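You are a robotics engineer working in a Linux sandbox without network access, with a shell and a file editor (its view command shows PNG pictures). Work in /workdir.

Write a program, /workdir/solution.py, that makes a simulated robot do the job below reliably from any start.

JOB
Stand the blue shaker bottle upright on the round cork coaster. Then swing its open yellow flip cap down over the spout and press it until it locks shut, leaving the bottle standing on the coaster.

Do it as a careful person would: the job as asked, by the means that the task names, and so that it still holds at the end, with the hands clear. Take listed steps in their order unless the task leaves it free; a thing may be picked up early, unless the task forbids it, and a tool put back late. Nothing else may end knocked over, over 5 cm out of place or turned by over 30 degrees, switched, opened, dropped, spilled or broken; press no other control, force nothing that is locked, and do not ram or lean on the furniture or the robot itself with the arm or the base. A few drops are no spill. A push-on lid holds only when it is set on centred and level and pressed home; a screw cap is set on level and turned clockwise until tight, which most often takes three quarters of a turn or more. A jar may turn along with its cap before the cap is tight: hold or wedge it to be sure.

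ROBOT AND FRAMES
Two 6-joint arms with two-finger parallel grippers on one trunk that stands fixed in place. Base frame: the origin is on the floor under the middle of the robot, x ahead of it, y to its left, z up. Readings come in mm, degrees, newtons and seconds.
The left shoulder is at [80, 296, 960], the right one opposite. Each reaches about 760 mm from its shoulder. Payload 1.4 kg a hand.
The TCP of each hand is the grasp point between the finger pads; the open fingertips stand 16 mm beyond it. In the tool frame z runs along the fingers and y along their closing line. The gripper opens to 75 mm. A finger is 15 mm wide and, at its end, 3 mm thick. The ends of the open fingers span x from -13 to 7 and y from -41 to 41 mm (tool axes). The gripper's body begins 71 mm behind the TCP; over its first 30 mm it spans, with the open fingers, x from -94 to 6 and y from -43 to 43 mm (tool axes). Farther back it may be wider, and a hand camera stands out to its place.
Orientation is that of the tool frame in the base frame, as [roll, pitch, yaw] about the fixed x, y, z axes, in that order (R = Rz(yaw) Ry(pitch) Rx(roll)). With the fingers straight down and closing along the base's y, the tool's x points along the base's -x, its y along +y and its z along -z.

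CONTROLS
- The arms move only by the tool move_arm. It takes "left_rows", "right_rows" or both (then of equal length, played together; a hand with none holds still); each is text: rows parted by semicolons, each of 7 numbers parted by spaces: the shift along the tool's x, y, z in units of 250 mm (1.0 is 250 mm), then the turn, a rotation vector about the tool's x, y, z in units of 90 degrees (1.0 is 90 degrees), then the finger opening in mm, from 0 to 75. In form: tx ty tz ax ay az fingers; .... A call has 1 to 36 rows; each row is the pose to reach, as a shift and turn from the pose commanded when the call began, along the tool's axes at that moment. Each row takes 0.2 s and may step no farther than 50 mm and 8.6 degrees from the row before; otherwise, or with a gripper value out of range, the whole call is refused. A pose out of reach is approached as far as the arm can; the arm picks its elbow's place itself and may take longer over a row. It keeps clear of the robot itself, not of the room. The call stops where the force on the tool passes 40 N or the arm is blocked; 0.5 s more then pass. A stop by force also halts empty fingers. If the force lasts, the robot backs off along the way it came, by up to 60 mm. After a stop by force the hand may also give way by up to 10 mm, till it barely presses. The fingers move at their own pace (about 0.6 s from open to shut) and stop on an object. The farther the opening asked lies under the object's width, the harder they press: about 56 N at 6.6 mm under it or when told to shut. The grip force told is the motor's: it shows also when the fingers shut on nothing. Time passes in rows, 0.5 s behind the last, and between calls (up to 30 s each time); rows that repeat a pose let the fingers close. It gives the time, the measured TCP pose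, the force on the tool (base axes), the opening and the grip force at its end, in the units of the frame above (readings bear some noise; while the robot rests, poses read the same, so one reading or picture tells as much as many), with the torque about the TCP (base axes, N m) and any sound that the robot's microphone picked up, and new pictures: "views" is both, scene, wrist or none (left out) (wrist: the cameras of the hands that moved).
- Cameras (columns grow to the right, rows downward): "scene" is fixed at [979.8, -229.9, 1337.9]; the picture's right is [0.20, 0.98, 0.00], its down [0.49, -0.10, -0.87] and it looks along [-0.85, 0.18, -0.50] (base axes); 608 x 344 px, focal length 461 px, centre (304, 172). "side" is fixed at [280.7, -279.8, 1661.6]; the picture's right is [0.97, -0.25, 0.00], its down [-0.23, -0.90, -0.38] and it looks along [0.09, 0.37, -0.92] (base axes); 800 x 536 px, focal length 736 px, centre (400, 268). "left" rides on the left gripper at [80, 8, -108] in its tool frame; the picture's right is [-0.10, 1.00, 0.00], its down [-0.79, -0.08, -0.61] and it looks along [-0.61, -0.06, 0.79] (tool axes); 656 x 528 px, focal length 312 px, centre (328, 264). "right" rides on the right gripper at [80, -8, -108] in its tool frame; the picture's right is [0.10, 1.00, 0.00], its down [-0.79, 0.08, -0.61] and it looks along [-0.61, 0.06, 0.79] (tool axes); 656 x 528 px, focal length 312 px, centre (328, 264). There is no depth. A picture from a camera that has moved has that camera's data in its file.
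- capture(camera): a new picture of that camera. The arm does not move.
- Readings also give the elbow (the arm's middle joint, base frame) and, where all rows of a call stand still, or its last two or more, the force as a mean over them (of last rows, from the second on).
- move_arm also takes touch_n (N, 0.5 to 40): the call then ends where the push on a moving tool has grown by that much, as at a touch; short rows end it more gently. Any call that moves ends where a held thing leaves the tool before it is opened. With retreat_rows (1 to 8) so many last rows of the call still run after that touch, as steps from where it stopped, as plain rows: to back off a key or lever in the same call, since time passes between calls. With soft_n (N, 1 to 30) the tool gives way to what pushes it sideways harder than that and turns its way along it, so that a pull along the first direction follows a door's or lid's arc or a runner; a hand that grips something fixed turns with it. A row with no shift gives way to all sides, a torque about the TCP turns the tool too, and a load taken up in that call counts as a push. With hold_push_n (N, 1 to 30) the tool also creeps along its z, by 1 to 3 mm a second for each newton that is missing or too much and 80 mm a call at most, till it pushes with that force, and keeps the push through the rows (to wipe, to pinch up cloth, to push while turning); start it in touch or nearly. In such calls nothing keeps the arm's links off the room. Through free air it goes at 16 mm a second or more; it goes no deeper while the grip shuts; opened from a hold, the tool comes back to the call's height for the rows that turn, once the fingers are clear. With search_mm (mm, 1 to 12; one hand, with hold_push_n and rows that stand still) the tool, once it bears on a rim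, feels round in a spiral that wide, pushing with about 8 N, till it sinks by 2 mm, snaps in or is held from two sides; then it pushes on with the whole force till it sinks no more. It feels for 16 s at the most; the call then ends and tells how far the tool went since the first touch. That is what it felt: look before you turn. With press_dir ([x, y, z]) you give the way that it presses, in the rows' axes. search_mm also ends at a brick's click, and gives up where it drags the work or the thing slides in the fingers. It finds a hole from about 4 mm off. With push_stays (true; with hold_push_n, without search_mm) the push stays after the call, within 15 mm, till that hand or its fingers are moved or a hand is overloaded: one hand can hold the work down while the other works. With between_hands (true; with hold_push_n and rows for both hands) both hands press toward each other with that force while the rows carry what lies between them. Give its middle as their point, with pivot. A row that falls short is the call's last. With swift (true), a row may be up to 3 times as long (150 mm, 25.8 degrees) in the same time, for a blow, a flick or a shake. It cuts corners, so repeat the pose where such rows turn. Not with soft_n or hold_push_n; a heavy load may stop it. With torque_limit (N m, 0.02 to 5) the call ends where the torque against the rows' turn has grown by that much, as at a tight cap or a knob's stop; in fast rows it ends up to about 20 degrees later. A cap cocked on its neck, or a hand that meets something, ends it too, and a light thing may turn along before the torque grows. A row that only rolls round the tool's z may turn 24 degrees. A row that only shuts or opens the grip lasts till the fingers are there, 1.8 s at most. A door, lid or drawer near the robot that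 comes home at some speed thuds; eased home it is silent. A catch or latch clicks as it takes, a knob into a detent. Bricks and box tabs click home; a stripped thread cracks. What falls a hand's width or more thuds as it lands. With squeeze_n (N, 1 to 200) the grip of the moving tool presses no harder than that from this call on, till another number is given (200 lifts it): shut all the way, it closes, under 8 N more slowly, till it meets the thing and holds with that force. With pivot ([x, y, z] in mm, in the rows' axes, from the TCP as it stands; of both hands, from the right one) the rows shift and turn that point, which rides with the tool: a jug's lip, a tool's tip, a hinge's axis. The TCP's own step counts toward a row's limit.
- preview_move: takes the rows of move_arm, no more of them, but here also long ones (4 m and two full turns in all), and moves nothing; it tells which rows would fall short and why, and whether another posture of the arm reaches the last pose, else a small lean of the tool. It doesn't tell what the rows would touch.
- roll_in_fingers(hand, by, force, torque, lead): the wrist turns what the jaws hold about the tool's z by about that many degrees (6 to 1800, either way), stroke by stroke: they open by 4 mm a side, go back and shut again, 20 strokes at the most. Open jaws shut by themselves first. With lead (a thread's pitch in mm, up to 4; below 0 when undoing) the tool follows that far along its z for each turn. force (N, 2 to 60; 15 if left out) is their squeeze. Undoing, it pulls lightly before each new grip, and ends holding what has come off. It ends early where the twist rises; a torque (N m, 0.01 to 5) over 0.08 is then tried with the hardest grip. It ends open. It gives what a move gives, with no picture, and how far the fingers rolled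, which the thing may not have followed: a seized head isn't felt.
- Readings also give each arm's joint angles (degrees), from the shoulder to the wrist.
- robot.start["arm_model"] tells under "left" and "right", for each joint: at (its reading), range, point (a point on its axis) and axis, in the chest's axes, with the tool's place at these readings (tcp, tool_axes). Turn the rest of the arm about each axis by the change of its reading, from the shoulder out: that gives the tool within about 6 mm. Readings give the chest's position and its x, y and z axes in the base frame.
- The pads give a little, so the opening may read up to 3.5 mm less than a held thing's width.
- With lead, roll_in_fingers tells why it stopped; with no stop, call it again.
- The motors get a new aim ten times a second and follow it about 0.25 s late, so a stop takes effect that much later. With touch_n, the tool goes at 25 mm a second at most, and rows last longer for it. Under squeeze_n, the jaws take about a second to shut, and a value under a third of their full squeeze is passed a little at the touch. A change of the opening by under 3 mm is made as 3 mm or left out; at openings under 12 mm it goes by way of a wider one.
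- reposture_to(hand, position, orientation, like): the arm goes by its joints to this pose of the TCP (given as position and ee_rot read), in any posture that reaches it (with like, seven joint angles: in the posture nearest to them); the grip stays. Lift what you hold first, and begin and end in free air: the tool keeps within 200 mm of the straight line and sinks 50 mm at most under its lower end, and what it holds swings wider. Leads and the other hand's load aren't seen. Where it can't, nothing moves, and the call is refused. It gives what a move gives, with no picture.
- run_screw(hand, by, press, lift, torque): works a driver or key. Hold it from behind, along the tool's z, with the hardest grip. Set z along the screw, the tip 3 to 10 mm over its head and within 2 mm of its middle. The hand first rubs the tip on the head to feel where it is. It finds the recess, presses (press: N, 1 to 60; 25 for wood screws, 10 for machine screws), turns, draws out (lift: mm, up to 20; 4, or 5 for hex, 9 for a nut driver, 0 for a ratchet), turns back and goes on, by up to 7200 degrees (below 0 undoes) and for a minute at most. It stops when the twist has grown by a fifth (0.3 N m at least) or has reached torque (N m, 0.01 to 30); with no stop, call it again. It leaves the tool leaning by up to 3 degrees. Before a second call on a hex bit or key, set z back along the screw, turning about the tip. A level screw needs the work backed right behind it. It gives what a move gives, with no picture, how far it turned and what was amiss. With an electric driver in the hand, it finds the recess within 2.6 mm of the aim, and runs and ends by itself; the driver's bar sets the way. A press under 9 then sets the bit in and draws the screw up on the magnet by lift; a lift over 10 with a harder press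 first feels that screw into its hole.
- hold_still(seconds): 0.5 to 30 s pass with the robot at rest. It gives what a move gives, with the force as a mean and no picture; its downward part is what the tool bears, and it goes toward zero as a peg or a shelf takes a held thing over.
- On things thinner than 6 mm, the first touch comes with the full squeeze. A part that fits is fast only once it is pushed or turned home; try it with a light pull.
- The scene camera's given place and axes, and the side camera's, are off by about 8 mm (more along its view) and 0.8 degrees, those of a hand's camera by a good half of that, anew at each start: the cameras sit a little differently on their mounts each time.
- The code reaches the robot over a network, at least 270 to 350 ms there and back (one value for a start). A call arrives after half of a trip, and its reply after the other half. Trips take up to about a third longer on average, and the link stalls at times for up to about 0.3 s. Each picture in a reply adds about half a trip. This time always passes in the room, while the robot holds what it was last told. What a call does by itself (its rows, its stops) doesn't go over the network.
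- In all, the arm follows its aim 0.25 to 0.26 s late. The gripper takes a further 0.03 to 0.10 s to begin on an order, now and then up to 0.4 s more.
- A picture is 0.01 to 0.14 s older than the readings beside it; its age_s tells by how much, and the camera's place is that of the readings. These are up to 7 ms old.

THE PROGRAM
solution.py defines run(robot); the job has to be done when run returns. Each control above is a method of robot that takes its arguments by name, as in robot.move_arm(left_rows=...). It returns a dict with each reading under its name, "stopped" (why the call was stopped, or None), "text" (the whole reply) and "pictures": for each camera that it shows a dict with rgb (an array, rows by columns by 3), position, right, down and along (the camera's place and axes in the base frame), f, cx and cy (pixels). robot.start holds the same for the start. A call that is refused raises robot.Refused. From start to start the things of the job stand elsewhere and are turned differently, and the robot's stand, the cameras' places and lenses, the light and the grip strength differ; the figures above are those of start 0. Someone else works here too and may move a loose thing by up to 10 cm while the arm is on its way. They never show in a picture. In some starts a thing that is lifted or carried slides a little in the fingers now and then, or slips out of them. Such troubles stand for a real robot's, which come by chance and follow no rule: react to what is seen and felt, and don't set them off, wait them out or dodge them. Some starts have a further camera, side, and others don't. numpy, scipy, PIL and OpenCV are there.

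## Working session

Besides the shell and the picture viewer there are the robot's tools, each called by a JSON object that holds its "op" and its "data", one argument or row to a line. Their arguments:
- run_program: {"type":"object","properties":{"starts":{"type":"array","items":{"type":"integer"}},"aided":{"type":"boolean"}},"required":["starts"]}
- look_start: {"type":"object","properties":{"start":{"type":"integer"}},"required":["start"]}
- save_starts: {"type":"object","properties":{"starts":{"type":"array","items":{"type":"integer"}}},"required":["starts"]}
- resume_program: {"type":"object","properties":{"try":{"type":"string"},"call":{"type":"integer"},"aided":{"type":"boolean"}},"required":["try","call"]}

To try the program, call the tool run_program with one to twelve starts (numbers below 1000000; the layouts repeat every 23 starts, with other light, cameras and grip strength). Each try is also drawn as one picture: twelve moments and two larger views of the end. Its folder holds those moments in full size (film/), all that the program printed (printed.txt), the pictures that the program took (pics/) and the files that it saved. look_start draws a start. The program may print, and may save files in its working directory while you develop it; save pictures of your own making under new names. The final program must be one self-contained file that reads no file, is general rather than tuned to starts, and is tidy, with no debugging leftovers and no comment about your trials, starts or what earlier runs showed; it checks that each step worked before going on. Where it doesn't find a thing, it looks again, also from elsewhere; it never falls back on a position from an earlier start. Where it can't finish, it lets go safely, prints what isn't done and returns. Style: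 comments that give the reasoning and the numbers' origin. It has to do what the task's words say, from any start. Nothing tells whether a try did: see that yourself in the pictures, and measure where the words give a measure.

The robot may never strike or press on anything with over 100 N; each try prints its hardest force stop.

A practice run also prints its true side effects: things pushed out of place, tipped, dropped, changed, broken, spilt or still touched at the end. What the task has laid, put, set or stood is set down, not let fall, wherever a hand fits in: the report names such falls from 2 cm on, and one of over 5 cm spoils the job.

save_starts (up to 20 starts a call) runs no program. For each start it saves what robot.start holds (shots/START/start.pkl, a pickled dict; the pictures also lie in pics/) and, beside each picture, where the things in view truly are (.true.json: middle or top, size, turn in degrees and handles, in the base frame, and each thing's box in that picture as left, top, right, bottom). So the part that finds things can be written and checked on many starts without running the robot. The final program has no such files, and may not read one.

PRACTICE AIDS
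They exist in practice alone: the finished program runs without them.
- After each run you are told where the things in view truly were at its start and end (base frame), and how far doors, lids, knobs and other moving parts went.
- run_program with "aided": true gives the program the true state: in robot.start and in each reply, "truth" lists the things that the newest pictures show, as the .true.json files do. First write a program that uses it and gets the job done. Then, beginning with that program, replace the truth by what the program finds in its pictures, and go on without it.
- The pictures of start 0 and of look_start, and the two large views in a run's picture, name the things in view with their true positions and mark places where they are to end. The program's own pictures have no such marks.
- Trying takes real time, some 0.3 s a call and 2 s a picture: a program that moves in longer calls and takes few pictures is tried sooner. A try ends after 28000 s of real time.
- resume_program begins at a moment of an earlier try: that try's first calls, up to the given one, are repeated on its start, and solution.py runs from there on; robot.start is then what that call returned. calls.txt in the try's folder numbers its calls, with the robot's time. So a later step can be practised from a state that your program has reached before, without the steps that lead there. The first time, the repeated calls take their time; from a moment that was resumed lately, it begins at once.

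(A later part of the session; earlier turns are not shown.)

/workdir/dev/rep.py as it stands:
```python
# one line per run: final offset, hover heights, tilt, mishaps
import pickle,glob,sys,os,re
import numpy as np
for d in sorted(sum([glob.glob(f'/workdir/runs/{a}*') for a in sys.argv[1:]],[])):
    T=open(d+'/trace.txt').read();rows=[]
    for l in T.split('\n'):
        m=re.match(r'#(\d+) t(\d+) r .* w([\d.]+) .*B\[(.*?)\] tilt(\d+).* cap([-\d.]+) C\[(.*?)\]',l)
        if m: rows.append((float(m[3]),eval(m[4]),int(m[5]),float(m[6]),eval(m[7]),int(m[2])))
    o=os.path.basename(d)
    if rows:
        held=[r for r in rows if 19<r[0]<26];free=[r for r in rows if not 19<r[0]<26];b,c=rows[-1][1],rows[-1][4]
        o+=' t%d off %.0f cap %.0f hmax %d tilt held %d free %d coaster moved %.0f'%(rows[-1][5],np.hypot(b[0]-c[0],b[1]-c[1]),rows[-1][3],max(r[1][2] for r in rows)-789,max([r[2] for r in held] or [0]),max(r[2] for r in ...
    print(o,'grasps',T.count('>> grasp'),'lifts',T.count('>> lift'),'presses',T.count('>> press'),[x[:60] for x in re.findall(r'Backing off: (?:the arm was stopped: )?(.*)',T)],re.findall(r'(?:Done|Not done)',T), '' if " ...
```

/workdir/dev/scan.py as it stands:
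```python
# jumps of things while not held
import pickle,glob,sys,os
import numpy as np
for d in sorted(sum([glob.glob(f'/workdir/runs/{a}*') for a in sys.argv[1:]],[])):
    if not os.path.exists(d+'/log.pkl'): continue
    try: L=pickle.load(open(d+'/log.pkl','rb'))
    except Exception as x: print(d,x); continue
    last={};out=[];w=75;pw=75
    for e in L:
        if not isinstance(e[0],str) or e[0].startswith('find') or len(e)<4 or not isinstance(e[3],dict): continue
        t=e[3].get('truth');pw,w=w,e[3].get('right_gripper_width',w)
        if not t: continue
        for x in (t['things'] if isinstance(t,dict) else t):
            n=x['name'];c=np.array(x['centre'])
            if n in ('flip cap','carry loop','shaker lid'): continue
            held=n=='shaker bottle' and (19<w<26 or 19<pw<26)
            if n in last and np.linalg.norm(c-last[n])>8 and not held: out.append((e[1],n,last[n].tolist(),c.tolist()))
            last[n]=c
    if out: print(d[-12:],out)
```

{"op": "run_program", "data": {
  "starts": [46,47,48,49,50,51,52,53,54,56,58,61],
  "aided": true
}}

```text
start 46: the program ran to its end; ended at 179 s after 86 calls; force stops 0; side effects: none; picture: runs/016_start46/film.png
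truly, at the start (base frame, mm): shaker bottle middle [491.0, -150.0, 789.0], turned -46.0 degrees; coaster middle [313.0, -25.0, 708.0], turned -3.0 degrees; flip cap middle [525.0, -117.0, 930.0], turned to 120.0 degrees (shut 0.0, open 140.0); shaker lid middle [491.0, -150.0, 881.0], turned -46.0 degrees; carry loop middle [523.0, -118.0, 907.0], turned to 80.0 degrees (shut 0.0, open 95.0); pothos in a red pot middle [476.0, 460.0, 884.0], turned -45.0 degrees; plant saucer middle [484.0, 470.0, 714.0], turned -45.0 degrees; second walnut drawer middle [540.0, -142.0, 622.0], slid to 0.0 (shut 0.0, open 270.0); mug middle [735.0, 71.0, 752.0], turned -85.0 degrees
truly, at the end (base frame, mm): shaker bottle middle [319.0, -23.0, 795.0], turned 60.0 degrees; coaster middle [313.0, -24.0, 708.0], turned -3.0 degrees; flip cap middle [329.0, -29.0, 913.0], turned to -0.0 degrees (shut 0.0, open 140.0); carry loop middle [279.0, -1.0, 912.0], turned to 80.7 degrees (shut 0.0, open 95.0); shaker lid middle [319.0, -23.0, 887.0], turned 60.0 degrees; pothos in a red pot middle [476.0, 460.0, 884.0], turned -45.0 degrees; plant saucer middle [484.0, 470.0, 714.0], turned -45.0 degrees
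truly, parts that move: flip cap turns from 0 (shut) to 140 (open) degrees: 120 at the start, -0 to 120.8 on the way, -0 at the end; carry loop turns from 0 (shut) to 95 (open) degrees: 80 at the start, 80 to 80.7 on the way, 80.7 at the end; second walnut drawer slides from 0 (shut) to 270 (open) mm: 0 at the start, 0 to 0 on the way, 0 at the end; first walnut drawer slides from 0 (shut) to 270 (open) mm: 0 at the start, 0 to 0 on the way, 0 at the end
Done: the bottle stands on the coaster and its cap is locked.

start 47: the program ran to its end; ended at 198 s after 110 calls; force stops 0; side effects: none; picture: runs/016_start47/film.png
truly, at the start (base frame, mm): shaker bottle middle [616.0, -98.0, 789.0], turned 109.0 degrees; coaster middle [355.0, -51.0, 708.0], turned 158.0 degrees; flip cap middle [571.0, -114.0, 930.0], turned to 120.0 degrees (shut 0.0, open 140.0); carry loop middle [573.0, -113.0, 907.0], turned to 80.0 degrees (shut 0.0, open 95.0); pothos in a red pot middle [547.0, 389.0, 884.0], turned -45.0 degrees; shaker lid middle [616.0, -98.0, 881.0], turned 109.0 degrees; first walnut drawer middle [175.0, 223.0, 622.0], slid to 0.0 (shut 0.0, open 270.0); plant saucer middle [555.0, 400.0, 714.0], turned -45.0 degrees; second walnut drawer middle [610.0, -213.0, 622.0], slid to 0.0 (shut 0.0, open 270.0); dark cloth middle [394.0, 602.0, 721.0], its own corners [[365.0, 601.0, 706.0], [369.0, 525.0, 721.0], [510.0, 566.0, 706.0], [407.0, 672.0, 706.0]], 37% lying open
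truly, at the end (base frame, mm): shaker bottle middle [361.0, -50.0, 795.0], turned 109.0 degrees; coaster middle [357.0, -49.0, 708.0], turned 158.0 degrees; flip cap middle [371.0, -47.0, 913.0], turned to -0.0 degrees (shut 0.0, open 140.0); carry loop middle [318.0, -65.0, 912.0], turned to 81.0 degrees (shut 0.0, open 95.0); shaker lid middle [361.0, -50.0, 887.0], turned 109.0 degrees; pothos in a red pot middle [547.0, 389.0, 884.0], turned -45.0 degrees; first walnut drawer middle [175.0, 223.0, 622.0], slid to 0.0 (shut 0.0, open 270.0); dark cloth middle [394.0, 602.0, 721.0], its own corners [[365.0, 601.0, 706.0], [369.0, 525.0, 721.0], [510.0, 566.0, 706.0], [407.0, 672.0, 706.0]], 37% lying open; plant saucer middle [555.0, 400.0, 714.0], turned -45.0 degrees
truly, parts that move: flip cap turns from 0 (shut) to 140 (open) degrees: 120 at the start, -0 to 121.3 on the way, -0 at the end; carry loop turns from 0 (shut) to 95 (open) degrees: 80 at the start, 80 to 81 on the way, 81 at the end; first walnut drawer slides from 0 (shut) to 270 (open) mm: 0 at the start, 0 to 0 on the way, 0 at the end; second walnut drawer slides from 0 (shut) to 270 (open) mm: 0 at the start, 0 to 0 on the way, 0 at the end
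Done: the bottle stands on the coaster and its cap is locked.

start 48: the program ran to its end; ended at 184 s after 89 calls; force stops 0; side effects: none; picture: runs/016_start48/film.png
truly, at the start (base frame, mm): shaker bottle middle [704.0, -129.0, 789.0], turned -59.0 degrees; coaster middle [371.0, 120.0, 708.0], turned 84.0 degrees; flip cap middle [745.0, -104.0, 930.0], turned to 120.0 degrees (shut 0.0, open 140.0); pothos in a red pot middle [512.0, 425.0, 884.0], turned -45.0 degrees; plant saucer middle [520.0, 435.0, 714.0], turned -45.0 degrees; second walnut drawer middle [575.0, -177.0, 622.0], slid to 0.0 (shut 0.0, open 270.0); shaker lid middle [704.0, -129.0, 881.0], turned -59.0 degrees; dark cloth middle [358.0, 637.0, 721.0], its own corners [[330.0, 637.0, 706.0], [334.0, 561.0, 721.0], [474.0, 602.0, 706.0], [372.0, 707.0, 706.0]], 37% lying open; carry loop middle [743.0, -105.0, 907.0], turned to 80.0 degrees (shut 0.0, open 95.0)
truly, at the end (base frame, mm): shaker bottle middle [375.0, 118.0, 795.0], turned 43.0 degrees; coaster middle [371.0, 121.0, 708.0], turned 84.0 degrees; flip cap middle [383.0, 110.0, 913.0], turned to -0.0 degrees (shut 0.0, open 140.0); carry loop middle [344.0, 151.0, 912.0], turned to 80.7 degrees (shut 0.0, open 95.0); shaker lid middle [375.0, 118.0, 887.0], turned 43.0 degrees; pothos in a red pot middle [512.0, 425.0, 884.0], turned -45.0 degrees; plant saucer middle [520.0, 435.0, 714.0], turned -45.0 degrees; dark cloth middle [358.0, 637.0, 721.0], its own corners [[330.0, 637.0, 706.0], [334.0, 561.0, 721.0], [474.0, 602.0, 706.0], [372.0, 707.0, 706.0]], 37% lying open
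truly, parts that move: flip cap turns from 0 (shut) to 140 (open) degrees: 120 at the start, -0 to 120.9 on the way, -0 at the end; second walnut drawer slides from 0 (shut) to 270 (open) mm: 0 at the start, 0 to 0 on the way, 0 at the end; carry loop turns from 0 (shut) to 95 (open) degrees: 80 at the start, 80 to 80.7 on the way, 80.7 at the end; first walnut drawer slides from 0 (shut) to 270 (open) mm: 0 at the start, 0 to 0 on the way, 0 at the end; spray bottle trigger turns from 0 (shut) to 20 (open) degrees: -0 at the start, -0 to -0 on the way, -0 at the end
Done: the bottle stands on the coaster and its cap is locked.

start 49: the program ran to its end; ended at 191 s after 98 calls; force stops 0; side effects: none; picture: runs/016_start49/film.png
truly, at the start (base frame, mm): shaker bottle middle [621.0, -76.0, 789.0], turned -67.0 degrees; coaster middle [400.0, 54.0, 708.0], turned -174.0 degrees; flip cap middle [664.0, -58.0, 930.0], turned to 120.0 degrees (shut 0.0, open 140.0); pothos in a red pot middle [476.0, 460.0, 884.0], turned -45.0 degrees; plant saucer middle [484.0, 470.0, 714.0], turned -45.0 degrees; shaker lid middle [621.0, -76.0, 881.0], turned -67.0 degrees; second walnut drawer middle [540.0, -142.0, 622.0], slid to 0.0 (shut 0.0, open 270.0); carry loop middle [663.0, -58.0, 907.0], turned to 80.0 degrees (shut 0.0, open 95.0); mug middle [735.0, 71.0, 752.0], turned -85.0 degrees
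truly, at the end (base frame, mm): shaker bottle middle [406.0, 61.0, 795.0], turned -133.0 degrees; coaster middle [402.0, 54.0, 708.0], turned -174.0 degrees; flip cap middle [398.0, 69.0, 913.0], turned to -0.0 degrees (shut 0.0, open 140.0); carry loop middle [439.0, 30.0, 912.0], turned to 80.8 degrees (shut 0.0, open 95.0); shaker lid middle [406.0, 61.0, 887.0], turned -133.0 degrees; pothos in a red pot middle [476.0, 460.0, 884.0], turned -45.0 degrees; plant saucer middle [484.0, 470.0, 714.0], turned -45.0 degrees
truly, parts that move: flip cap turns from 0 (shut) to 140 (open) degrees: 120 at the start, -0 to 121.1 on the way, -0 at the end; second walnut drawer slides from 0 (shut) to 270 (open) mm: 0 at the start, 0 to 0 on the way, 0 at the end; carry loop turns from 0 (shut) to 95 (open) degrees: 80 at the start, 80 to 80.8 on the way, 80.8 at the end; first walnut drawer slides from 0 (shut) to 270 (open) mm: 0 at the start, 0 to 0 on the way, 0 at the end
Done: the bottle stands on the coaster and its cap is locked.

start 50: the program ran to its end; ended at 174 s after 85 calls; force stops 0; side effects: none; picture: runs/016_start50/film.png
truly, at the start (base frame, mm): shaker bottle middle [564.0, -136.0, 789.0], turned -101.0 degrees; coaster middle [412.0, 101.0, 708.0], turned -117.0 degrees; flip cap middle [610.0, -146.0, 930.0], turned to 120.0 degrees (shut 0.0, open 140.0); shaker lid middle [564.0, -136.0, 881.0], turned -102.0 degrees; carry loop middle [608.0, -146.0, 907.0], turned to 80.0 degrees (shut 0.0, open 95.0); pothos in a red pot middle [547.0, 389.0, 884.0], turned -45.0 degrees; plant saucer middle [555.0, 400.0, 714.0], turned -45.0 degrees; second walnut drawer middle [610.0, -213.0, 622.0], slid to 0.0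 (shut 0.0, open 270.0); dark cloth middle [394.0, 602.0, 721.0], its own corners [[365.0, 601.0, 706.0], [369.0, 525.0, 721.0], [510.0, 566.0, 706.0], [407.0, 672.0, 706.0]], 37% lying open
truly, at the end (base frame, mm): shaker bottle middle [411.0, 102.0, 795.0], turned -138.0 degrees; coaster middle [413.0, 100.0, 708.0], turned -117.0 degrees; flip cap middle [404.0, 111.0, 913.0], turned to -0.0 degrees (shut 0.0, open 140.0); carry loop middle [442.0, 69.0, 912.0], turned to 80.6 degrees (shut 0.0, open 95.0); shaker lid middle [411.0, 102.0, 887.0], turned -138.0 degrees; pothos in a red pot middle [547.0, 389.0, 884.0], turned -45.0 degrees; dark cloth middle [394.0, 602.0, 721.0], its own corners [[365.0, 601.0, 706.0], [369.0, 525.0, 721.0], [510.0, 566.0, 706.0], [407.0, 672.0, 706.0]], 37% lying open; plant saucer middle [555.0, 400.0, 714.0], turned -45.0 degrees
truly, parts that move: flip cap turns from 0 (shut) to 140 (open) degrees: 120 at the start, -0 to 120.7 on the way, -0 at the end; carry loop turns from 0 (shut) to 95 (open) degrees: 80 at the start, 80 to 80.6 on the way, 80.6 at the end; second walnut drawer slides from 0 (shut) to 270 (open) mm: 0 at the start, 0 to 0 on the way, 0 at the end; first walnut drawer slides from 0 (shut) to 270 (open) mm: 0 at the start, 0 to 0 on the way, 0 at the end
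Done: the bottle stands on the coaster and its cap is locked.

start 51: the program ran to its end; ended at 197 s after 94 calls; force stops 0; side effects: none; picture: runs/016_start51/film.png
truly, at the start (base frame, mm): shaker bottle middle [583.0, -17.0, 789.0], turned 42.0 degrees; coaster middle [450.0, 165.0, 708.0], turned -4.0 degrees; flip cap middle [551.0, 18.0, 930.0], turned to 120.0 degrees (shut 0.0, open 140.0); first walnut drawer middle [175.0, 293.0, 622.0], slid to 0.0 (shut 0.0, open 270.0); pothos in a red pot middle [547.0, 460.0, 884.0], turned -45.0 degrees; shaker lid middle [583.0, -17.0, 881.0], turned 42.0 degrees; plant saucer middle [555.0, 470.0, 714.0], turned -45.0 degrees; carry loop middle [552.0, 17.0, 907.0], turned to 80.0 degrees (shut 0.0, open 95.0); second walnut drawer middle [610.0, -142.0, 622.0], slid to 0.0 (shut 0.0, open 270.0); dark cloth middle [394.0, 672.0, 721.0], its own corners [[365.0, 672.0, 706.0], [369.0, 596.0, 721.0], [510.0, 637.0, 706.0], [407.0, 742.0, 706.0]], 37% lying open
truly, at the end (base frame, mm): shaker bottle middle [463.0, 164.0, 795.0], turned 71.0 degrees; coaster middle [452.0, 165.0, 708.0], turned -4.0 degrees; flip cap middle [474.0, 160.0, 913.0], turned to -0.0 degrees (shut 0.0, open 140.0); carry loop middle [420.0, 179.0, 912.0], turned to 80.8 degrees (shut 0.0, open 95.0); shaker lid middle [463.0, 164.0, 887.0], turned 71.0 degrees; pothos in a red pot middle [547.0, 460.0, 884.0], turned -45.0 degrees; first walnut drawer middle [175.0, 293.0, 622.0], slid to 0.0 (shut 0.0, open 270.0)
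truly, parts that move: flip cap turns from 0 (shut) to 140 (open) degrees: 120 at the start, -0 to 120.8 on the way, -0 at the end; first walnut drawer slides from 0 (shut) to 270 (open) mm: 0 at the start, 0 to 0 on the way, 0 at the end; carry loop turns from 0 (shut) to 95 (open) degrees: 80 at the start, 80 to 80.8 on the way, 80.8 at the end; second walnut drawer slides from 0 (shut) to 270 (open) mm: 0 at the start, 0 to 0 on the way, 0 at the end
Done: the bottle stands on the coaster and its cap is locked.

start 52: the program ran to its end; ended at 208 s after 107 calls; force stops 0; side effects: none; picture: runs/016_start52/film.png
truly, at the start (base frame, mm): shaker bottle middle [576.0, -165.0, 789.0], turned 165.0 degrees; coaster middle [434.0, 113.0, 708.0], turned -61.0 degrees; flip cap middle [564.0, -211.0, 930.0], turned to 120.0 degrees (shut 0.0, open 140.0); carry loop middle [564.0, -210.0, 907.0], turned to 80.0 degrees (shut 0.0, open 95.0); shaker lid middle [576.0, -165.0, 881.0], turned 165.0 degrees; pothos in a red pot middle [476.0, 460.0, 884.0], turned -45.0 degrees; plant saucer middle [484.0, 470.0, 714.0], turned -45.0 degrees; second walnut drawer middle [540.0, -142.0, 622.0], slid to 0.0 (shut 0.0, open 270.0); mug middle [735.0, 71.0, 752.0], turned -85.0 degrees
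truly, at the end (base frame, mm): shaker bottle middle [440.0, 113.0, 795.0], turned -178.0 degrees; coaster middle [435.0, 113.0, 708.0], turned -61.0 degrees; flip cap middle [439.0, 124.0, 913.0], turned to -0.0 degrees (shut 0.0, open 140.0); carry loop middle [442.0, 67.0, 912.0], turned to 80.9 degrees (shut 0.0, open 95.0); shaker lid middle [440.0, 113.0, 887.0], turned -178.0 degrees; pothos in a red pot middle [476.0, 460.0, 884.0], turned -45.0 degrees; plant saucer middle [484.0, 470.0, 714.0], turned -45.0 degrees
truly, parts that move: flip cap turns from 0 (shut) to 140 (open) degrees: 120 at the start, -0 to 121.1 on the way, -0 at the end; carry loop turns from 0 (shut) to 95 (open) degrees: 80 at the start, 80 to 80.9 on the way, 80.9 at the end; second walnut drawer slides from 0 (shut) to 270 (open) mm: 0 at the start, 0 to 0 on the way, 0 at the end; first walnut drawer slides from 0 (shut) to 270 (open) mm: 0 at the start, 0 to 0 on the way, 0 at the end
Done: the bottle stands on the coaster and its cap is locked.

start 53: the program ran to its end; ended at 179 s after 83 calls; force stops 0; side effects: none; picture: runs/016_start53/film.png
truly, at the start (base frame, mm): shaker bottle middle [517.0, 22.0, 789.0], turned -26.0 degrees; coaster middle [379.0, -37.0, 708.0], turned 55.0 degrees; flip cap middle [538.0, 65.0, 930.0], turned to 120.0 degrees (shut 0.0, open 140.0); carry loop middle [537.0, 63.0, 907.0], turned to 80.0 degrees (shut 0.0, open 95.0); shaker lid middle [517.0, 22.0, 881.0], turned -26.0 degrees; pothos in a red pot middle [476.0, 460.0, 884.0], turned -45.0 degrees; plant saucer middle [484.0, 470.0, 714.0], turned -45.0 degrees; second walnut drawer middle [540.0, -142.0, 622.0], slid to 0.0 (shut 0.0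, open 270.0); mug middle [735.0, 71.0, 752.0], turned -85.0 degrees
truly, at the end (base frame, mm): shaker bottle middle [382.0, -30.0, 795.0], turned 44.0 degrees; coaster middle [379.0, -36.0, 708.0], turned 55.0 degrees; flip cap middle [390.0, -38.0, 913.0], turned to -0.0 degrees (shut 0.0, open 140.0); carry loop middle [351.0, 2.0, 912.0], turned to 80.6 degrees (shut 0.0, open 95.0); shaker lid middle [382.0, -30.0, 887.0], turned 44.0 degrees; pothos in a red pot middle [476.0, 460.0, 884.0], turned -45.0 degrees; plant saucer middle [484.0, 470.0, 714.0], turned -45.0 degrees
truly, parts that move: flip cap turns from 0 (shut) to 140 (open) degrees: 120 at the start, -0 to 120.7 on the way, -0 at the end; carry loop turns from 0 (shut) to 95 (open) degrees: 80 at the start, 80 to 80.6 on the way, 80.6 at the end; second walnut drawer slides from 0 (shut) to 270 (open) mm: 0 at the start, 0 to 0 on the way, 0 at the end
Done: the bottle stands on the coaster and its cap is locked.

start 54: the program ran to its end; ended at 218 s after 114 calls; force stops 0; side effects: none; picture: runs/016_start54/film.png
truly, at the start (base frame, mm): shaker bottle middle [581.0, -108.0, 789.0], turned 51.0 degrees; coaster middle [568.0, 39.0, 708.0], turned 139.0 degrees; flip cap middle [544.0, -78.0, 930.0], turned to 120.0 degrees (shut 0.0, open 140.0); shaker lid middle [581.0, -108.0, 881.0], turned 51.0 degrees; carry loop middle [545.0, -79.0, 907.0], turned to 80.0 degrees (shut 0.0, open 95.0); pothos in a red pot middle [547.0, 389.0, 884.0], turned -45.0 degrees; first walnut drawer middle [175.0, 223.0, 622.0], slid to 0.0 (shut 0.0, open 270.0); plant saucer middle [555.0, 400.0, 714.0], turned -45.0 degrees; second walnut drawer middle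 [610.0, -213.0, 622.0], slid to 0.0 (shut 0.0, open 270.0); dark cloth middle [394.0, 602.0, 721.0], its own corners [[365.0, 601.0, 706.0], [369.0, 525.0, 721.0], [510.0, 566.0, 706.0], [407.0, 672.0, 706.0]], 37% lying open
truly, at the end (base frame, mm): shaker bottle middle [573.0, 40.0, 795.0], turned 61.0 degrees; coaster middle [570.0, 38.0, 708.0], turned 138.0 degrees; flip cap middle [583.0, 35.0, 913.0], turned to -0.0 degrees (shut 0.0, open 140.0); carry loop middle [533.0, 62.0, 912.0], turned to 81.1 degrees (shut 0.0, open 95.0); shaker lid middle [573.0, 40.0, 887.0], turned 61.0 degrees; pothos in a red pot middle [547.0, 389.0, 884.0], turned -45.0 degrees; dark cloth middle [394.0, 602.0, 721.0], its own corners [[365.0, 601.0, 706.0], [369.0, 525.0, 721.0], [510.0, 566.0, 706.0], [407.0, 672.0, 706.0]], 37% lying open; plant saucer middle [555.0, 400.0, 714.0], turned -45.0 degrees
truly, parts that move: flip cap turns from 0 (shut) to 140 (open) degrees: 120 at the start, -0 to 121 on the way, -0 at the end; carry loop turns from 0 (shut) to 95 (open) degrees: 80 at the start, 80 to 81.1 on the way, 81.1 at the end; first walnut drawer slides from 0 (shut) to 270 (open) mm: 0 at the start, 0 to 0 on the way, 0 at the end; second walnut drawer slides from 0 (shut) to 270 (open) mm: 0 at the start, 0 to 0 on the way, 0 at the end
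Done: the bottle stands on the coaster and its cap is locked.

start 56: the program ran to its end; ended at 210 s after 104 calls; force stops 0; side effects: none; picture: runs/016_start56/film.png
truly, at the start (base frame, mm): shaker bottle middle [654.0, -122.0, 789.0], turned -6.0 degrees; coaster middle [369.0, 79.0, 708.0], turned 168.0 degrees; flip cap middle [659.0, -75.0, 930.0], turned to 120.0 degrees (shut 0.0, open 140.0); pothos in a red pot middle [547.0, 389.0, 884.0], turned -45.0 degrees; shaker lid middle [654.0, -122.0, 881.0], turned -6.0 degrees; plant saucer middle [555.0, 400.0, 714.0], turned -45.0 degrees; carry loop middle [659.0, -77.0, 907.0], turned to 80.0 degrees (shut 0.0, open 95.0); second walnut drawer middle [610.0, -213.0, 622.0], slid to 0.0 (shut 0.0, open 270.0); dark cloth middle [394.0, 602.0, 721.0], its own corners [[365.0, 601.0, 706.0], [369.0, 525.0, 721.0], [510.0, 566.0, 706.0], [407.0, 672.0, 706.0]], 37% lying open
truly, at the end (base frame, mm): shaker bottle middle [372.0, 88.0, 795.0], turned 59.0 degrees; coaster middle [370.0, 81.0, 708.0], turned 168.0 degrees; flip cap middle [381.0, 82.0, 913.0], turned to -0.0 degrees (shut 0.0, open 140.0); carry loop middle [332.0, 111.0, 912.0], turned to 81.0 degrees (shut 0.0, open 95.0); shaker lid middle [372.0, 88.0, 887.0], turned 59.0 degrees; pothos in a red pot middle [547.0, 389.0, 884.0], turned -45.0 degrees; dark cloth middle [394.0, 602.0, 721.0], its own corners [[365.0, 601.0, 706.0], [369.0, 525.0, 721.0], [510.0, 566.0, 706.0], [407.0, 672.0, 706.0]], 37% lying open; plant saucer middle [555.0, 400.0, 714.0], turned -45.0 degrees
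truly, parts that move: flip cap turns from 0 (shut) to 140 (open) degrees: 120 at the start, -0 to 121.2 on the way, -0 at the end; carry loop turns from 0 (shut) to 95 (open) degrees: 80 at the start, 80 to 81 on the way, 81 at the end; second walnut drawer slides from 0 (shut) to 270 (open) mm: 0 at the start, 0 to 0 on the way, 0 at the end; first walnut drawer slides from 0 (shut) to 270 (open) mm: 0 at the start, 0 to 0 on the way, 0 at the end
Done: the bottle stands on the coaster and its cap is locked.

start 58: the program ran to its end; ended at 196 s after 91 calls; force stops 0; side effects: none; picture: runs/016_start58/film.png
truly, at the start (base frame, mm): shaker bottle middle [564.0, -15.0, 789.0], turned 29.0 degrees; coaster middle [330.0, 159.0, 708.0], turned -136.0 degrees; flip cap middle [541.0, 27.0, 930.0], turned to 120.0 degrees (shut 0.0, open 140.0); carry loop middle [541.0, 25.0, 907.0], turned to 80.0 degrees (shut 0.0, open 95.0); pothos in a red pot middle [476.0, 460.0, 884.0], turned -45.0 degrees; shaker lid middle [564.0, -15.0, 881.0], turned 29.0 degrees; plant saucer middle [484.0, 470.0, 714.0], turned -45.0 degrees; second walnut drawer middle [540.0, -142.0, 622.0], slid to 0.0 (shut 0.0, open 270.0); mug middle [735.0, 71.0, 752.0], turned -85.0 degrees
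truly, at the end (base frame, mm): shaker bottle middle [331.0, 161.0, 795.0], turned 73.0 degrees; coaster middle [329.0, 159.0, 708.0], turned -137.0 degrees; flip cap middle [341.0, 158.0, 913.0], turned to -0.0 degrees (shut 0.0, open 140.0); carry loop middle [287.0, 174.0, 912.0], turned to 80.8 degrees (shut 0.0, open 95.0); shaker lid middle [331.0, 161.0, 887.0], turned 73.0 degrees; pothos in a red pot middle [476.0, 460.0, 884.0], turned -45.0 degrees; plant saucer middle [484.0, 470.0, 714.0], turned -45.0 degrees
truly, parts that move: flip cap turns from 0 (shut) to 140 (open) degrees: 120 at the start, -0 to 120.8 on the way, -0 at the end; carry loop turns from 0 (shut) to 95 (open) degrees: 80 at the start, 80 to 80.8 on the way, 80.8 at the end; second walnut drawer slides from 0 (shut) to 270 (open) mm: 0 at the start, 0 to 0 on the way, 0 at the end; first walnut drawer slides from 0 (shut) to 270 (open) mm: 0 at the start, 0 to 0 on the way, 0 at the end
Done: the bottle stands on the coaster and its cap is locked.

start 61: the program ran to its end; ended at 178 s after 90 calls; force stops 0; side effects: none; picture: runs/016_start61/film.png
truly, at the start (base frame, mm): shaker bottle middle [608.0, -153.0, 789.0], turned 91.0 degrees; coaster middle [407.0, 88.0, 708.0], turned -103.0 degrees; flip cap middle [561.0, -154.0, 930.0], turned to 120.0 degrees (shut 0.0, open 140.0); carry loop middle [563.0, -154.0, 907.0], turned to 80.0 degrees (shut 0.0, open 95.0); shaker lid middle [608.0, -153.0, 881.0], turned 91.0 degrees; pothos in a red pot middle [547.0, 389.0, 884.0], turned -45.0 degrees; first walnut drawer middle [175.0, 223.0, 622.0], slid to 0.0 (shut 0.0, open 270.0); plant saucer middle [555.0, 400.0, 714.0], turned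 -45.0 degrees; second walnut drawer middle [610.0, -213.0, 622.0], slid to 0.0 (shut 0.0, open 270.0); dark cloth middle [394.0, 602.0, 721.0], its own corners [[365.0, 601.0, 706.0], [369.0, 525.0, 721.0], [510.0, 566.0, 706.0], [407.0, 672.0, 706.0]], 37% lying open
truly, at the end (base frame, mm): shaker bottle middle [413.0, 79.0, 795.0], turned 107.0 degrees; coaster middle [407.0, 88.0, 708.0], turned -103.0 degrees; flip cap middle [424.0, 82.0, 913.0], turned to -0.0 degrees (shut 0.0, open 140.0); carry loop middle [369.0, 66.0, 912.0], turned to 80.8 degrees (shut 0.0, open 95.0); shaker lid middle [413.0, 79.0, 887.0], turned 107.0 degrees; pothos in a red pot middle [547.0, 389.0, 884.0], turned -45.0 degrees; dark cloth middle [394.0, 602.0, 721.0], its own corners [[365.0, 601.0, 706.0], [369.0, 525.0, 721.0], [510.0, 566.0, 706.0], [407.0, 672.0, 706.0]], 37% lying open; plant saucer middle [555.0, 400.0, 714.0], turned -45.0 degrees
truly, parts that move: flip cap turns from 0 (shut) to 140 (open) degrees: 120 at the start, -0 to 120.8 on the way, -0 at the end; carry loop turns from 0 (shut) to 95 (open) degrees: 80 at the start, 80 to 80.8 on the way, 80.8 at the end; first walnut drawer slides from 0 (shut) to 270 (open) mm: 0 at the start, 0 to 0 on the way, 0 at the end; second walnut drawer slides from 0 (shut) to 270 (open) mm: 0 at the start, 0 to 0 on the way, 0 at the end
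Done: the bottle stands on the coaster and its cap is locked.
```

```bash
cd /workdir/dev && python3 rep.py 016 && python3 scan.py 015 016; cd ../runs; for s in 47 51 61; do echo == $s; sed -n '/>> carry/,/>> swing/p' 016_start$s/trace.txt | grep -v "find_\|calibrate" | sed 's/ L\[[^]]*\]//' | cut -c1-125; done
```

```text
016_start46 t177 off 6 cap -0 hmax 26 tilt held 3 free 1 coaster moved 1 grasps 1 lifts 1 presses 1 [] ['Done'] 
016_start47 t196 off 4 cap -0 hmax 25 tilt held 5 free 1 coaster moved 3 grasps 1 lifts 3 presses 1 [] ['Done'] 
016_start48 t183 off 5 cap -0 hmax 21 tilt held 3 free 2 coaster moved 1 grasps 1 lifts 1 presses 1 [] ['Done'] 
016_start49 t189 off 8 cap -0 hmax 25 tilt held 5 free 2 coaster moved 2 grasps 1 lifts 2 presses 1 [] ['Done'] 
016_start50 t172 off 3 cap -0 hmax 31 tilt held 3 free 1 coaster moved 1 grasps 1 lifts 1 presses 1 [] ['Done'] 
016_start51 t195 off 11 cap -0 hmax 28 tilt held 3 free 2 coaster moved 2 grasps 1 lifts 1 presses 1 [] ['Done'] 
016_start52 t206 off 5 cap -0 hmax 30 tilt held 4 free 1 coaster moved 1 grasps 1 lifts 2 presses 1 [] ['Done'] 
016_start53 t177 off 7 cap -0 hmax 25 tilt held 3 free 0 coaster moved 1 grasps 1 lifts 1 presses 1 [] ['Done'] 
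016_start54 t216 off 4 cap -0 hmax 38 tilt held 3 free 2 coaster moved 2 grasps 1 lifts 2 presses 1 [] ['Done'] 
016_start56 t208 off 7 cap -0 hmax 29 tilt held 3 free 3 coaster moved 2 grasps 1 lifts 2 presses 1 [] ['Done'] 
016_start58 t194 off 3 cap -0 hmax 27 tilt held 3 free 2 coaster moved 1 grasps 1 lifts 1 presses 1 [] ['Done'] 
016_start61 t177 off 11 cap -0 hmax 35 tilt held 8 free 2 coaster moved 0 grasps 1 lifts 1 presses 1 [] ['Done'] 
== 47
>> carry 15
#23 t47 r p[573.5 -72.9 929.7] F[10.1  4.3 -1.1] w22.6    B[551, -89, 802] tilt2 yaw109 cap120.2 C[355, -51, 708]
#24 t50 r p[509.9 -58.4 936.5] F[ 5.1  1.7 -1.1] w22.6    B[489, -76, 809] tilt2 yaw108 cap120.3 C[355, -51, 708]
#25 t53 r p[446.9 -40.1 935.7] F[ 3.5  2.5 -1.4] w22.6    B[426, -59, 808] tilt2 yaw107 cap120.3 C[355, -51, 708]
#26 t56 r p[384.9 -23.2 937.3] F[ 3.   1.8 -1.9] w22.6    B[365, -45, 809] tilt3 yaw106 cap120.4 C[355, -51, 708]
  = check_hang [1.1 0.1 2.3] lean 0.7
  = offset_in f473 [-17.2   8.9  -0. ] err 3.6
  = offset_in f312 [ -3.6 -13.   -0. ] err 5.9
  = offset_from_outside [-10.9   1.7   0. ]
>> set_down [-10.9   1.7   0. ]
#30 t61 r p[375.9 -22.6 936.5] F[-1.  -1.8 -3.3] w22.6    B[355, -44, 809] tilt3 yaw106 cap120.4 C[355, -51, 708]
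#31 t63 r p[376.6 -22.3 936.5] F[ 1.5  3.  -1. ] w22.6    B[356, -43, 809] tilt3 yaw106 cap120.5 C[355, -51, 708]
#32 t64 r p[375.5 -19.9 935.1] F[-0.2 -0.4  0.2] w22.6    B[355, -42, 808] tilt3 yaw106 cap120.5 C[355, -51, 708]
#33 t66 r p[375.2 -20.5 928.7] F[-0.8 -0.4  0.4] w22.6    B[354, -43, 802] tilt4 yaw106 cap120.5 C[355, -51, 708]
#34 t68 r p[377.1 -20.1 925.4] F[-0.1 -0.6  0.7] w22.6    B[356, -42, 798] tilt3 yaw106 cap120.5 C[355, -51, 708]
#35 t69 r p[378.  -19.1 923.5] F[ 0.  -0.1  2.4] w22.6    B[357, -40, 796] tilt3 yaw106 cap120.5 C[355, -51, 708]
#36 t71 r p[378.4 -17.7 923.5] F[0.9 1.4 3.2] w22.6    B[359, -38, 796] tilt3 yaw106 cap120.6 C[355, -51, 708]
#37 t72 r p[379.4 -18.2 923. ] F[-0.6  0.6  3.9] w22.6    B[360, -38, 796] tilt3 yaw106 cap120.6 C[356, -50, 708]
  = offset_in f473 [ -0.3 -15.9  -0. ] err 4.7
  = offset_in f312 [ -2.2 -12.   -0. ] err 6.2
  = offset_from_outside [ -1.4 -14.4  -0. ]
>> lift
#40 t77 r p[376.9 -21.6 923.6] F[-1.  -0.8 -2. ] w22.6    B[355, -44, 797] tilt4 yaw106 cap120.7 C[356, -50, 708]
#41 t79 r p[374.8 -21.9 928. ] F[-0.1 -0.1 -2.2] w22.6    B[350, -46, 801] tilt5 yaw106 cap120.7 C[356, -50, 708]
#42 t80 r p[380.3 -17.6 937.9] F[ 0.6  0.5 -2.3] w22.6    B[359, -37, 809] tilt3 yaw106 cap120.7 C[356, -50, 708]
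#43 t82 r p[383.3 -27.8 942.1] F[ 2.6  3.2 -1. ] w22.6    B[362, -47, 814] tilt3 yaw106 cap120.7 C[356, -50, 708]
#44 t83 r p[380.1 -31.5 937.7] F[-2.5 -1.  -1.5] w22.6    B[357, -53, 811] tilt4 yaw106 cap120.7 C[356, -50, 708]
#45 t85 r p[380.7 -30.9 936.8] F[-1.6  0.   0. ] w22.6    B[358, -52, 810] tilt4 yaw107 cap120.8 C[356, -50, 708]
#46 t86 r p[381.3 -29.3 932.9] F[0.  0.1 0.7] w22.6    B[359, -51, 806] tilt4 yaw106 cap120.8 C[356, -50, 708]
#47 t88 r p[381.  -29.6 927. ] F[-0.4  0.   1.1] w22.6    B[359, -51, 800] tilt4 yaw106 cap120.8 C[356, -50, 708]
#48 t90 r p[381.6 -29.7 923.3] F[-0.5 -1.4  0.4] w22.6    B[359, -51, 796] tilt4 yaw106 cap120.8 C[356, -50, 708]
#49 t91 r p[383.3 -28.5 923.3] F[ 0.6 -0.2  2.1] w22.6    B[362, -49, 796] tilt3 yaw106 cap120.9 C[356, -50, 708]
#50 t93 r p[384.4 -27.  923.2] F[-0.5  0.   4.6] w22.6    B[364, -47, 796] tilt3 yaw107 cap120.9 C[356, -50, 708]
  = offset_in f473 [-4.  -6.5 -0. ] err 4.3
  = offset_in f312 [-7.6 -2.  -0. ] err 6.0
  = offset_from_outside [-5.8 -4.8 -0. ]
>> lift
#53 t97 r p[382.5 -29.5 923.8] F[-1.2 -0.5 -3. ] w22.6    B[360, -51, 797] tilt4 yaw107 cap120.9 C[356, -50, 708]
#54 t99 r p[380.7 -30.4 928.8] F[ 0.9 -0.8 -4.2] w22.6    B[356, -54, 802] tilt5 yaw106 cap121 C[356, -50, 708]
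#55 t101 r p[383.5 -27.7 938.3] F[-0.1  0.9 -3.5] w22.6    B[362, -48, 810] tilt3 yaw106 cap121 C[356, -50, 708]
#56 t102 r p[382.6 -28.7 938.2] F[ 0.5  0.1 -3.3] w22.6    B[361, -49, 810] tilt3 yaw106 cap121 C[356, -50, 708]
#57 t103 r p[383.1 -28.2 938.5] F[ 0.2 -0.9 -1.8] w22.6    B[361, -49, 811] tilt3 yaw106 cap121 C[356, -50, 708]
#58 t105 r p[382.8 -28.4 938. ] F[-1.4 -0.3 -0.5] w22.6    B[361, -49, 811] tilt3 yaw106 cap121.1 C[356, -50, 708]
#59 t107 r p[382.9 -28.8 936.1] F[-0.7 -0.3  0.4] w22.6    B[361, -49, 809] tilt3 yaw106 cap121.1 C[356, -50, 708]
#60 t108 r p[381.1 -29.4 930.2] F[-0.2 -0.6  0.7] w22.6    B[359, -52, 804] tilt4 yaw107 cap121.1 C[356, -50, 708]
#61 t110 r p[382.2 -29.7 924.9] F[-0.2 -0.6  0.8] w22.6    B[359, -51, 799] tilt4 yaw107 cap121.1 C[356, -50, 708]
#62 t111 r p[383.1 -27.5 923.3] F[0.2 0.4 2.1] w22.6    B[361, -49, 797] tilt4 yaw107 cap121.1 C[356, -50, 708]
#63 t113 r p[384.9 -26.6 923. ] F[0.9 1.1 4.2] w22.6    B[364, -47, 796] tilt3 yaw107 cap121.2 C[357, -50, 708]
#64 t114 r p[384.9 -27.  922.7] F[0.3 1.2 3.1] w22.6    B[364, -47, 796] tilt3 yaw107 cap121.2 C[357, -49, 708]
>> release 0 45
#65 t117 r p[384.9 -26.6 923.4] F[ 0.9 -0.5  1.5] w39.5    B[362, -50, 795] tilt0 yaw109 cap121.2 C[357, -49, 708]
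#66 t119 r p[375.4 -34.6 931. ] F[ 0.8 -0.4 -1.7] w39.5    B[361, -50, 795] tilt0 yaw109 cap121.3 C[357, -49, 708]
#67 t123 r p[ 232.   -66.6 1021.1] F[2.  2.4 2.6] w39.5    B[361, -50, 795] tilt0 yaw109 cap121.3 C[357, -49, 708]
#68 t125 r p[ 268.9 -119.6 1020.2] F[-2.6 -1.3 -3.1] w74.5    B[361, -50, 795] tilt0 yaw109 cap121.3 C[357, -49, 708]
  = offset_in f473 [-9.9  5.2 -0. ] err 3.8
  = offset_in f312 [-2.7 -4.3 -0. ] err 4.5
  = offset_in f312 [-2.2  3.3 -0. ] err 2.8
  = look_round [373.3 -30.2 703. ] [365.7 -25.9 696.3] off [-5.1  1.3  0. ] cap 120
>> swing_cap
== 51
>> carry 345
#24 t66 r p[567.2  13.5 934.3] F[ 1.8  0.9 -2.3] w22.3    B[551, 27, 810] tilt0 yaw49 cap120.3 C[450, 165, 708]
#25 t69 r p[532.1  61.9 941.2] F[ 1.   1.  -1.7] w22.3    B[514, 73, 817] tilt0 yaw57 cap120.4 C[450, 165, 708]
#26 t71 r p[499.3 112.9 931.2] F[-6.2 -4.4 -3.3] w22.3    B[477, 120, 806] tilt2 yaw64 cap120.4 C[450, 165, 708]
#27 t74 r p[468.4 161.1 930.3] F[-6.1 -5.  -1.3] w22.3    B[444, 166, 804] tilt2 yaw71 cap120.5 C[450, 165, 708]
  = check_hang [ 2.4 -0.3  6.8] lean 0.3
  = offset_in f312 [20.3 -6.8 -0. ] err 4.3
  = offset_from_outside [20.3 -6.8 -0. ]
>> set_down [20.3 -6.8 -0. ]
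#31 t80 r p[486.  158.5 930.7] F[-7.6 -4.5 -3.2] w22.3    B[458, 165, 805] tilt3 yaw72 cap120.6 C[450, 165, 708]
#32 t82 r p[489.9 154.9 924.1] F[ 0.9  1.8 -0.3] w22.3    B[462, 162, 798] tilt3 yaw72 cap120.6 C[450, 165, 708]
#33 t84 r p[490.6 155.6 921.7] F[4.4 3.4 1.4] w22.3    B[464, 163, 796] tilt2 yaw72 cap120.6 C[450, 165, 708]
#34 t86 r p[489.9 155.8 921.2] F[5.9 4.3 2.1] w22.3    B[464, 164, 796] tilt2 yaw72 cap120.6 C[451, 165, 708]
#35 t87 r p[489.8 155.4 920.7] F[-1.8 -1.3  0.3] w22.3    B[464, 164, 796] tilt2 yaw72 cap120.7 C[451, 165, 708]
  = offset_in f312 [-5.3 -3.1 -0. ] err 4.1
  = offset_from_outside [-5.3 -3.1 -0. ]
>> release 100 55
#38 t93 r p[489.8 155.2 920.8] F[-3.8 -2.2 -0.4] w40.2    B[462, 164, 795] tilt0 yaw72 cap120.8 C[451, 165, 708]
#39 t95 r p[489.9 151.5 944.1] F[-5.3 -3.6 -1.2] w40.2    B[462, 164, 795] tilt0 yaw72 cap120.8 C[451, 165, 708]
#40 t98 r p[ 458.9   27.5 1001. ] F[ 1.   0.9 -0.7] w40.2    B[462, 164, 795] tilt0 yaw72 cap120.8 C[451, 165, 708]
#41 t101 r p[ 319.6   -7.8 1014. ] F[ 1.   0.5 -1.6] w75.0    B[462, 164, 795] tilt0 yaw72 cap120.8 C[451, 165, 708]
  = offset_in f312 [-4.2 -3.3 -0. ] err 3.6
  = offset_in f312 [-7.7  4.5 -0. ] err 3.2
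  = look_round [457.3 180.8 715.1] [450.5 171.9 701.5] off [-8.9  0.8  0. ] cap 120
>> swing_cap
== 61
>> carry 0
#23 t51 r p[ 590.3 -100.   945.7] F[ 7.   2.3 -0.1] w22.3    B[568, -115, 809] tilt2 yaw94 cap120.3 C[407, 88, 708]
#24 t54 r p[548.9 -50.4 944.9] F[ 5.   2.5 -1.7] w22.3    B[526, -70, 810] tilt3 yaw93 cap120.3 C[407, 88, 708]
#25 t57 r p[507.1  -2.2 944.6] F[ 0.9  0.4 -2.7] w22.3    B[486, -28, 812] tilt5 yaw92 cap120.4 C[407, 88, 708]
#26 t59 r p[470.1  47.6 954.8] F[-0.5 -1.2 -1.7] w22.3    B[453, 19, 824] tilt6 yaw91 cap120.4 C[407, 88, 708]
#27 t62 r p[430.7  95.7 944.8] F[-4.  -7.3 -3.8] w22.3    B[413, 62, 817] tilt7 yaw91 cap120.4 C[407, 88, 708]
  = check_hang [ 3.4 -0.  -0.3] lean 0.3
  = offset_in f434 [-10.5  17.2  -0. ] err 5.3
  = offset_in f312 [ 0.3 28.5 -0. ] err 4.7
  = offset_from_outside [-4.2 25.3  0. ]
>> set_down [-4.2 25.3  0. ]
#31 t69 r p[427.8 122.8 944.3] F[-4.4 -7.3 -3.1] w22.3    B[412, 87, 816] tilt7 yaw91 cap120.5 C[407, 88, 708]
#32 t71 r p[426.6 120.4 938. ] F[-3.2 -4.4 -2.2] w22.3    B[408, 84, 811] tilt8 yaw91 cap120.6 C[407, 88, 708]
#33 t72 r p[427.5 122.9 930.4] F[3.  4.  0.9] w22.3    B[410, 86, 802] tilt8 yaw91 cap120.6 C[407, 88, 708]
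#34 t74 r p[426.8 121.3 926.7] F[4.  6.3 2.4] w22.3    B[410, 86, 798] tilt8 yaw91 cap120.6 C[407, 88, 708]
#35 t76 r p[427.2 121.2 926.2] F[3.9 6.1 3.5] w22.3    B[410, 86, 798] tilt8 yaw91 cap120.6 C[407, 88, 708]
#36 t77 r p[428.3 121.4 925.2] F[-3.1 -5.7  0.4] w22.3    B[411, 86, 798] tilt8 yaw91 cap120.6 C[408, 88, 708]
  = offset_in f434 [-6.2 -1.2 -0. ] err 4.9
  = offset_in f312 [ 0.  11.7 -0. ] err 4.3
  = offset_from_outside [-1.9  6.1  0. ]
>> release 10 40
#39 t83 r p[428.9 122.8 926. ] F[0.2 0.9 0.9] w40.3    B[411, 81, 796] tilt2 yaw106 cap120.8 C[408, 88, 708]
#40 t85 r p[422.1 119.3 940. ] F[ 0.  -1.6 -2.4] w40.3    B[414, 79, 795] tilt0 yaw107 cap120.8 C[408, 88, 708]
#41 t89 r p[ 267.5  100.5 1025.2] F[1.7 5.  1.1] w40.3    B[414, 79, 795] tilt0 yaw107 cap120.8 C[408, 88, 708]
#42 t92 r p[ 270.4  -46.6 1025.8] F[1.8 3.4 1.7] w75.1    B[414, 79, 795] tilt0 yaw107 cap120.8 C[408, 88, 708]
  = offset_in f434 [ 2.7 14.6 -0. ] err 4.5
  = offset_in f312 [-5.   5.6 -0. ] err 3.6
  = offset_in f312 [-3.  11.2 -0. ] err 4.1
  = look_round [402.9  98.5 739.5] [403.5 110.1 732.6] off [-2.7  9.7 -0. ] cap 121
>> swing_cap
```

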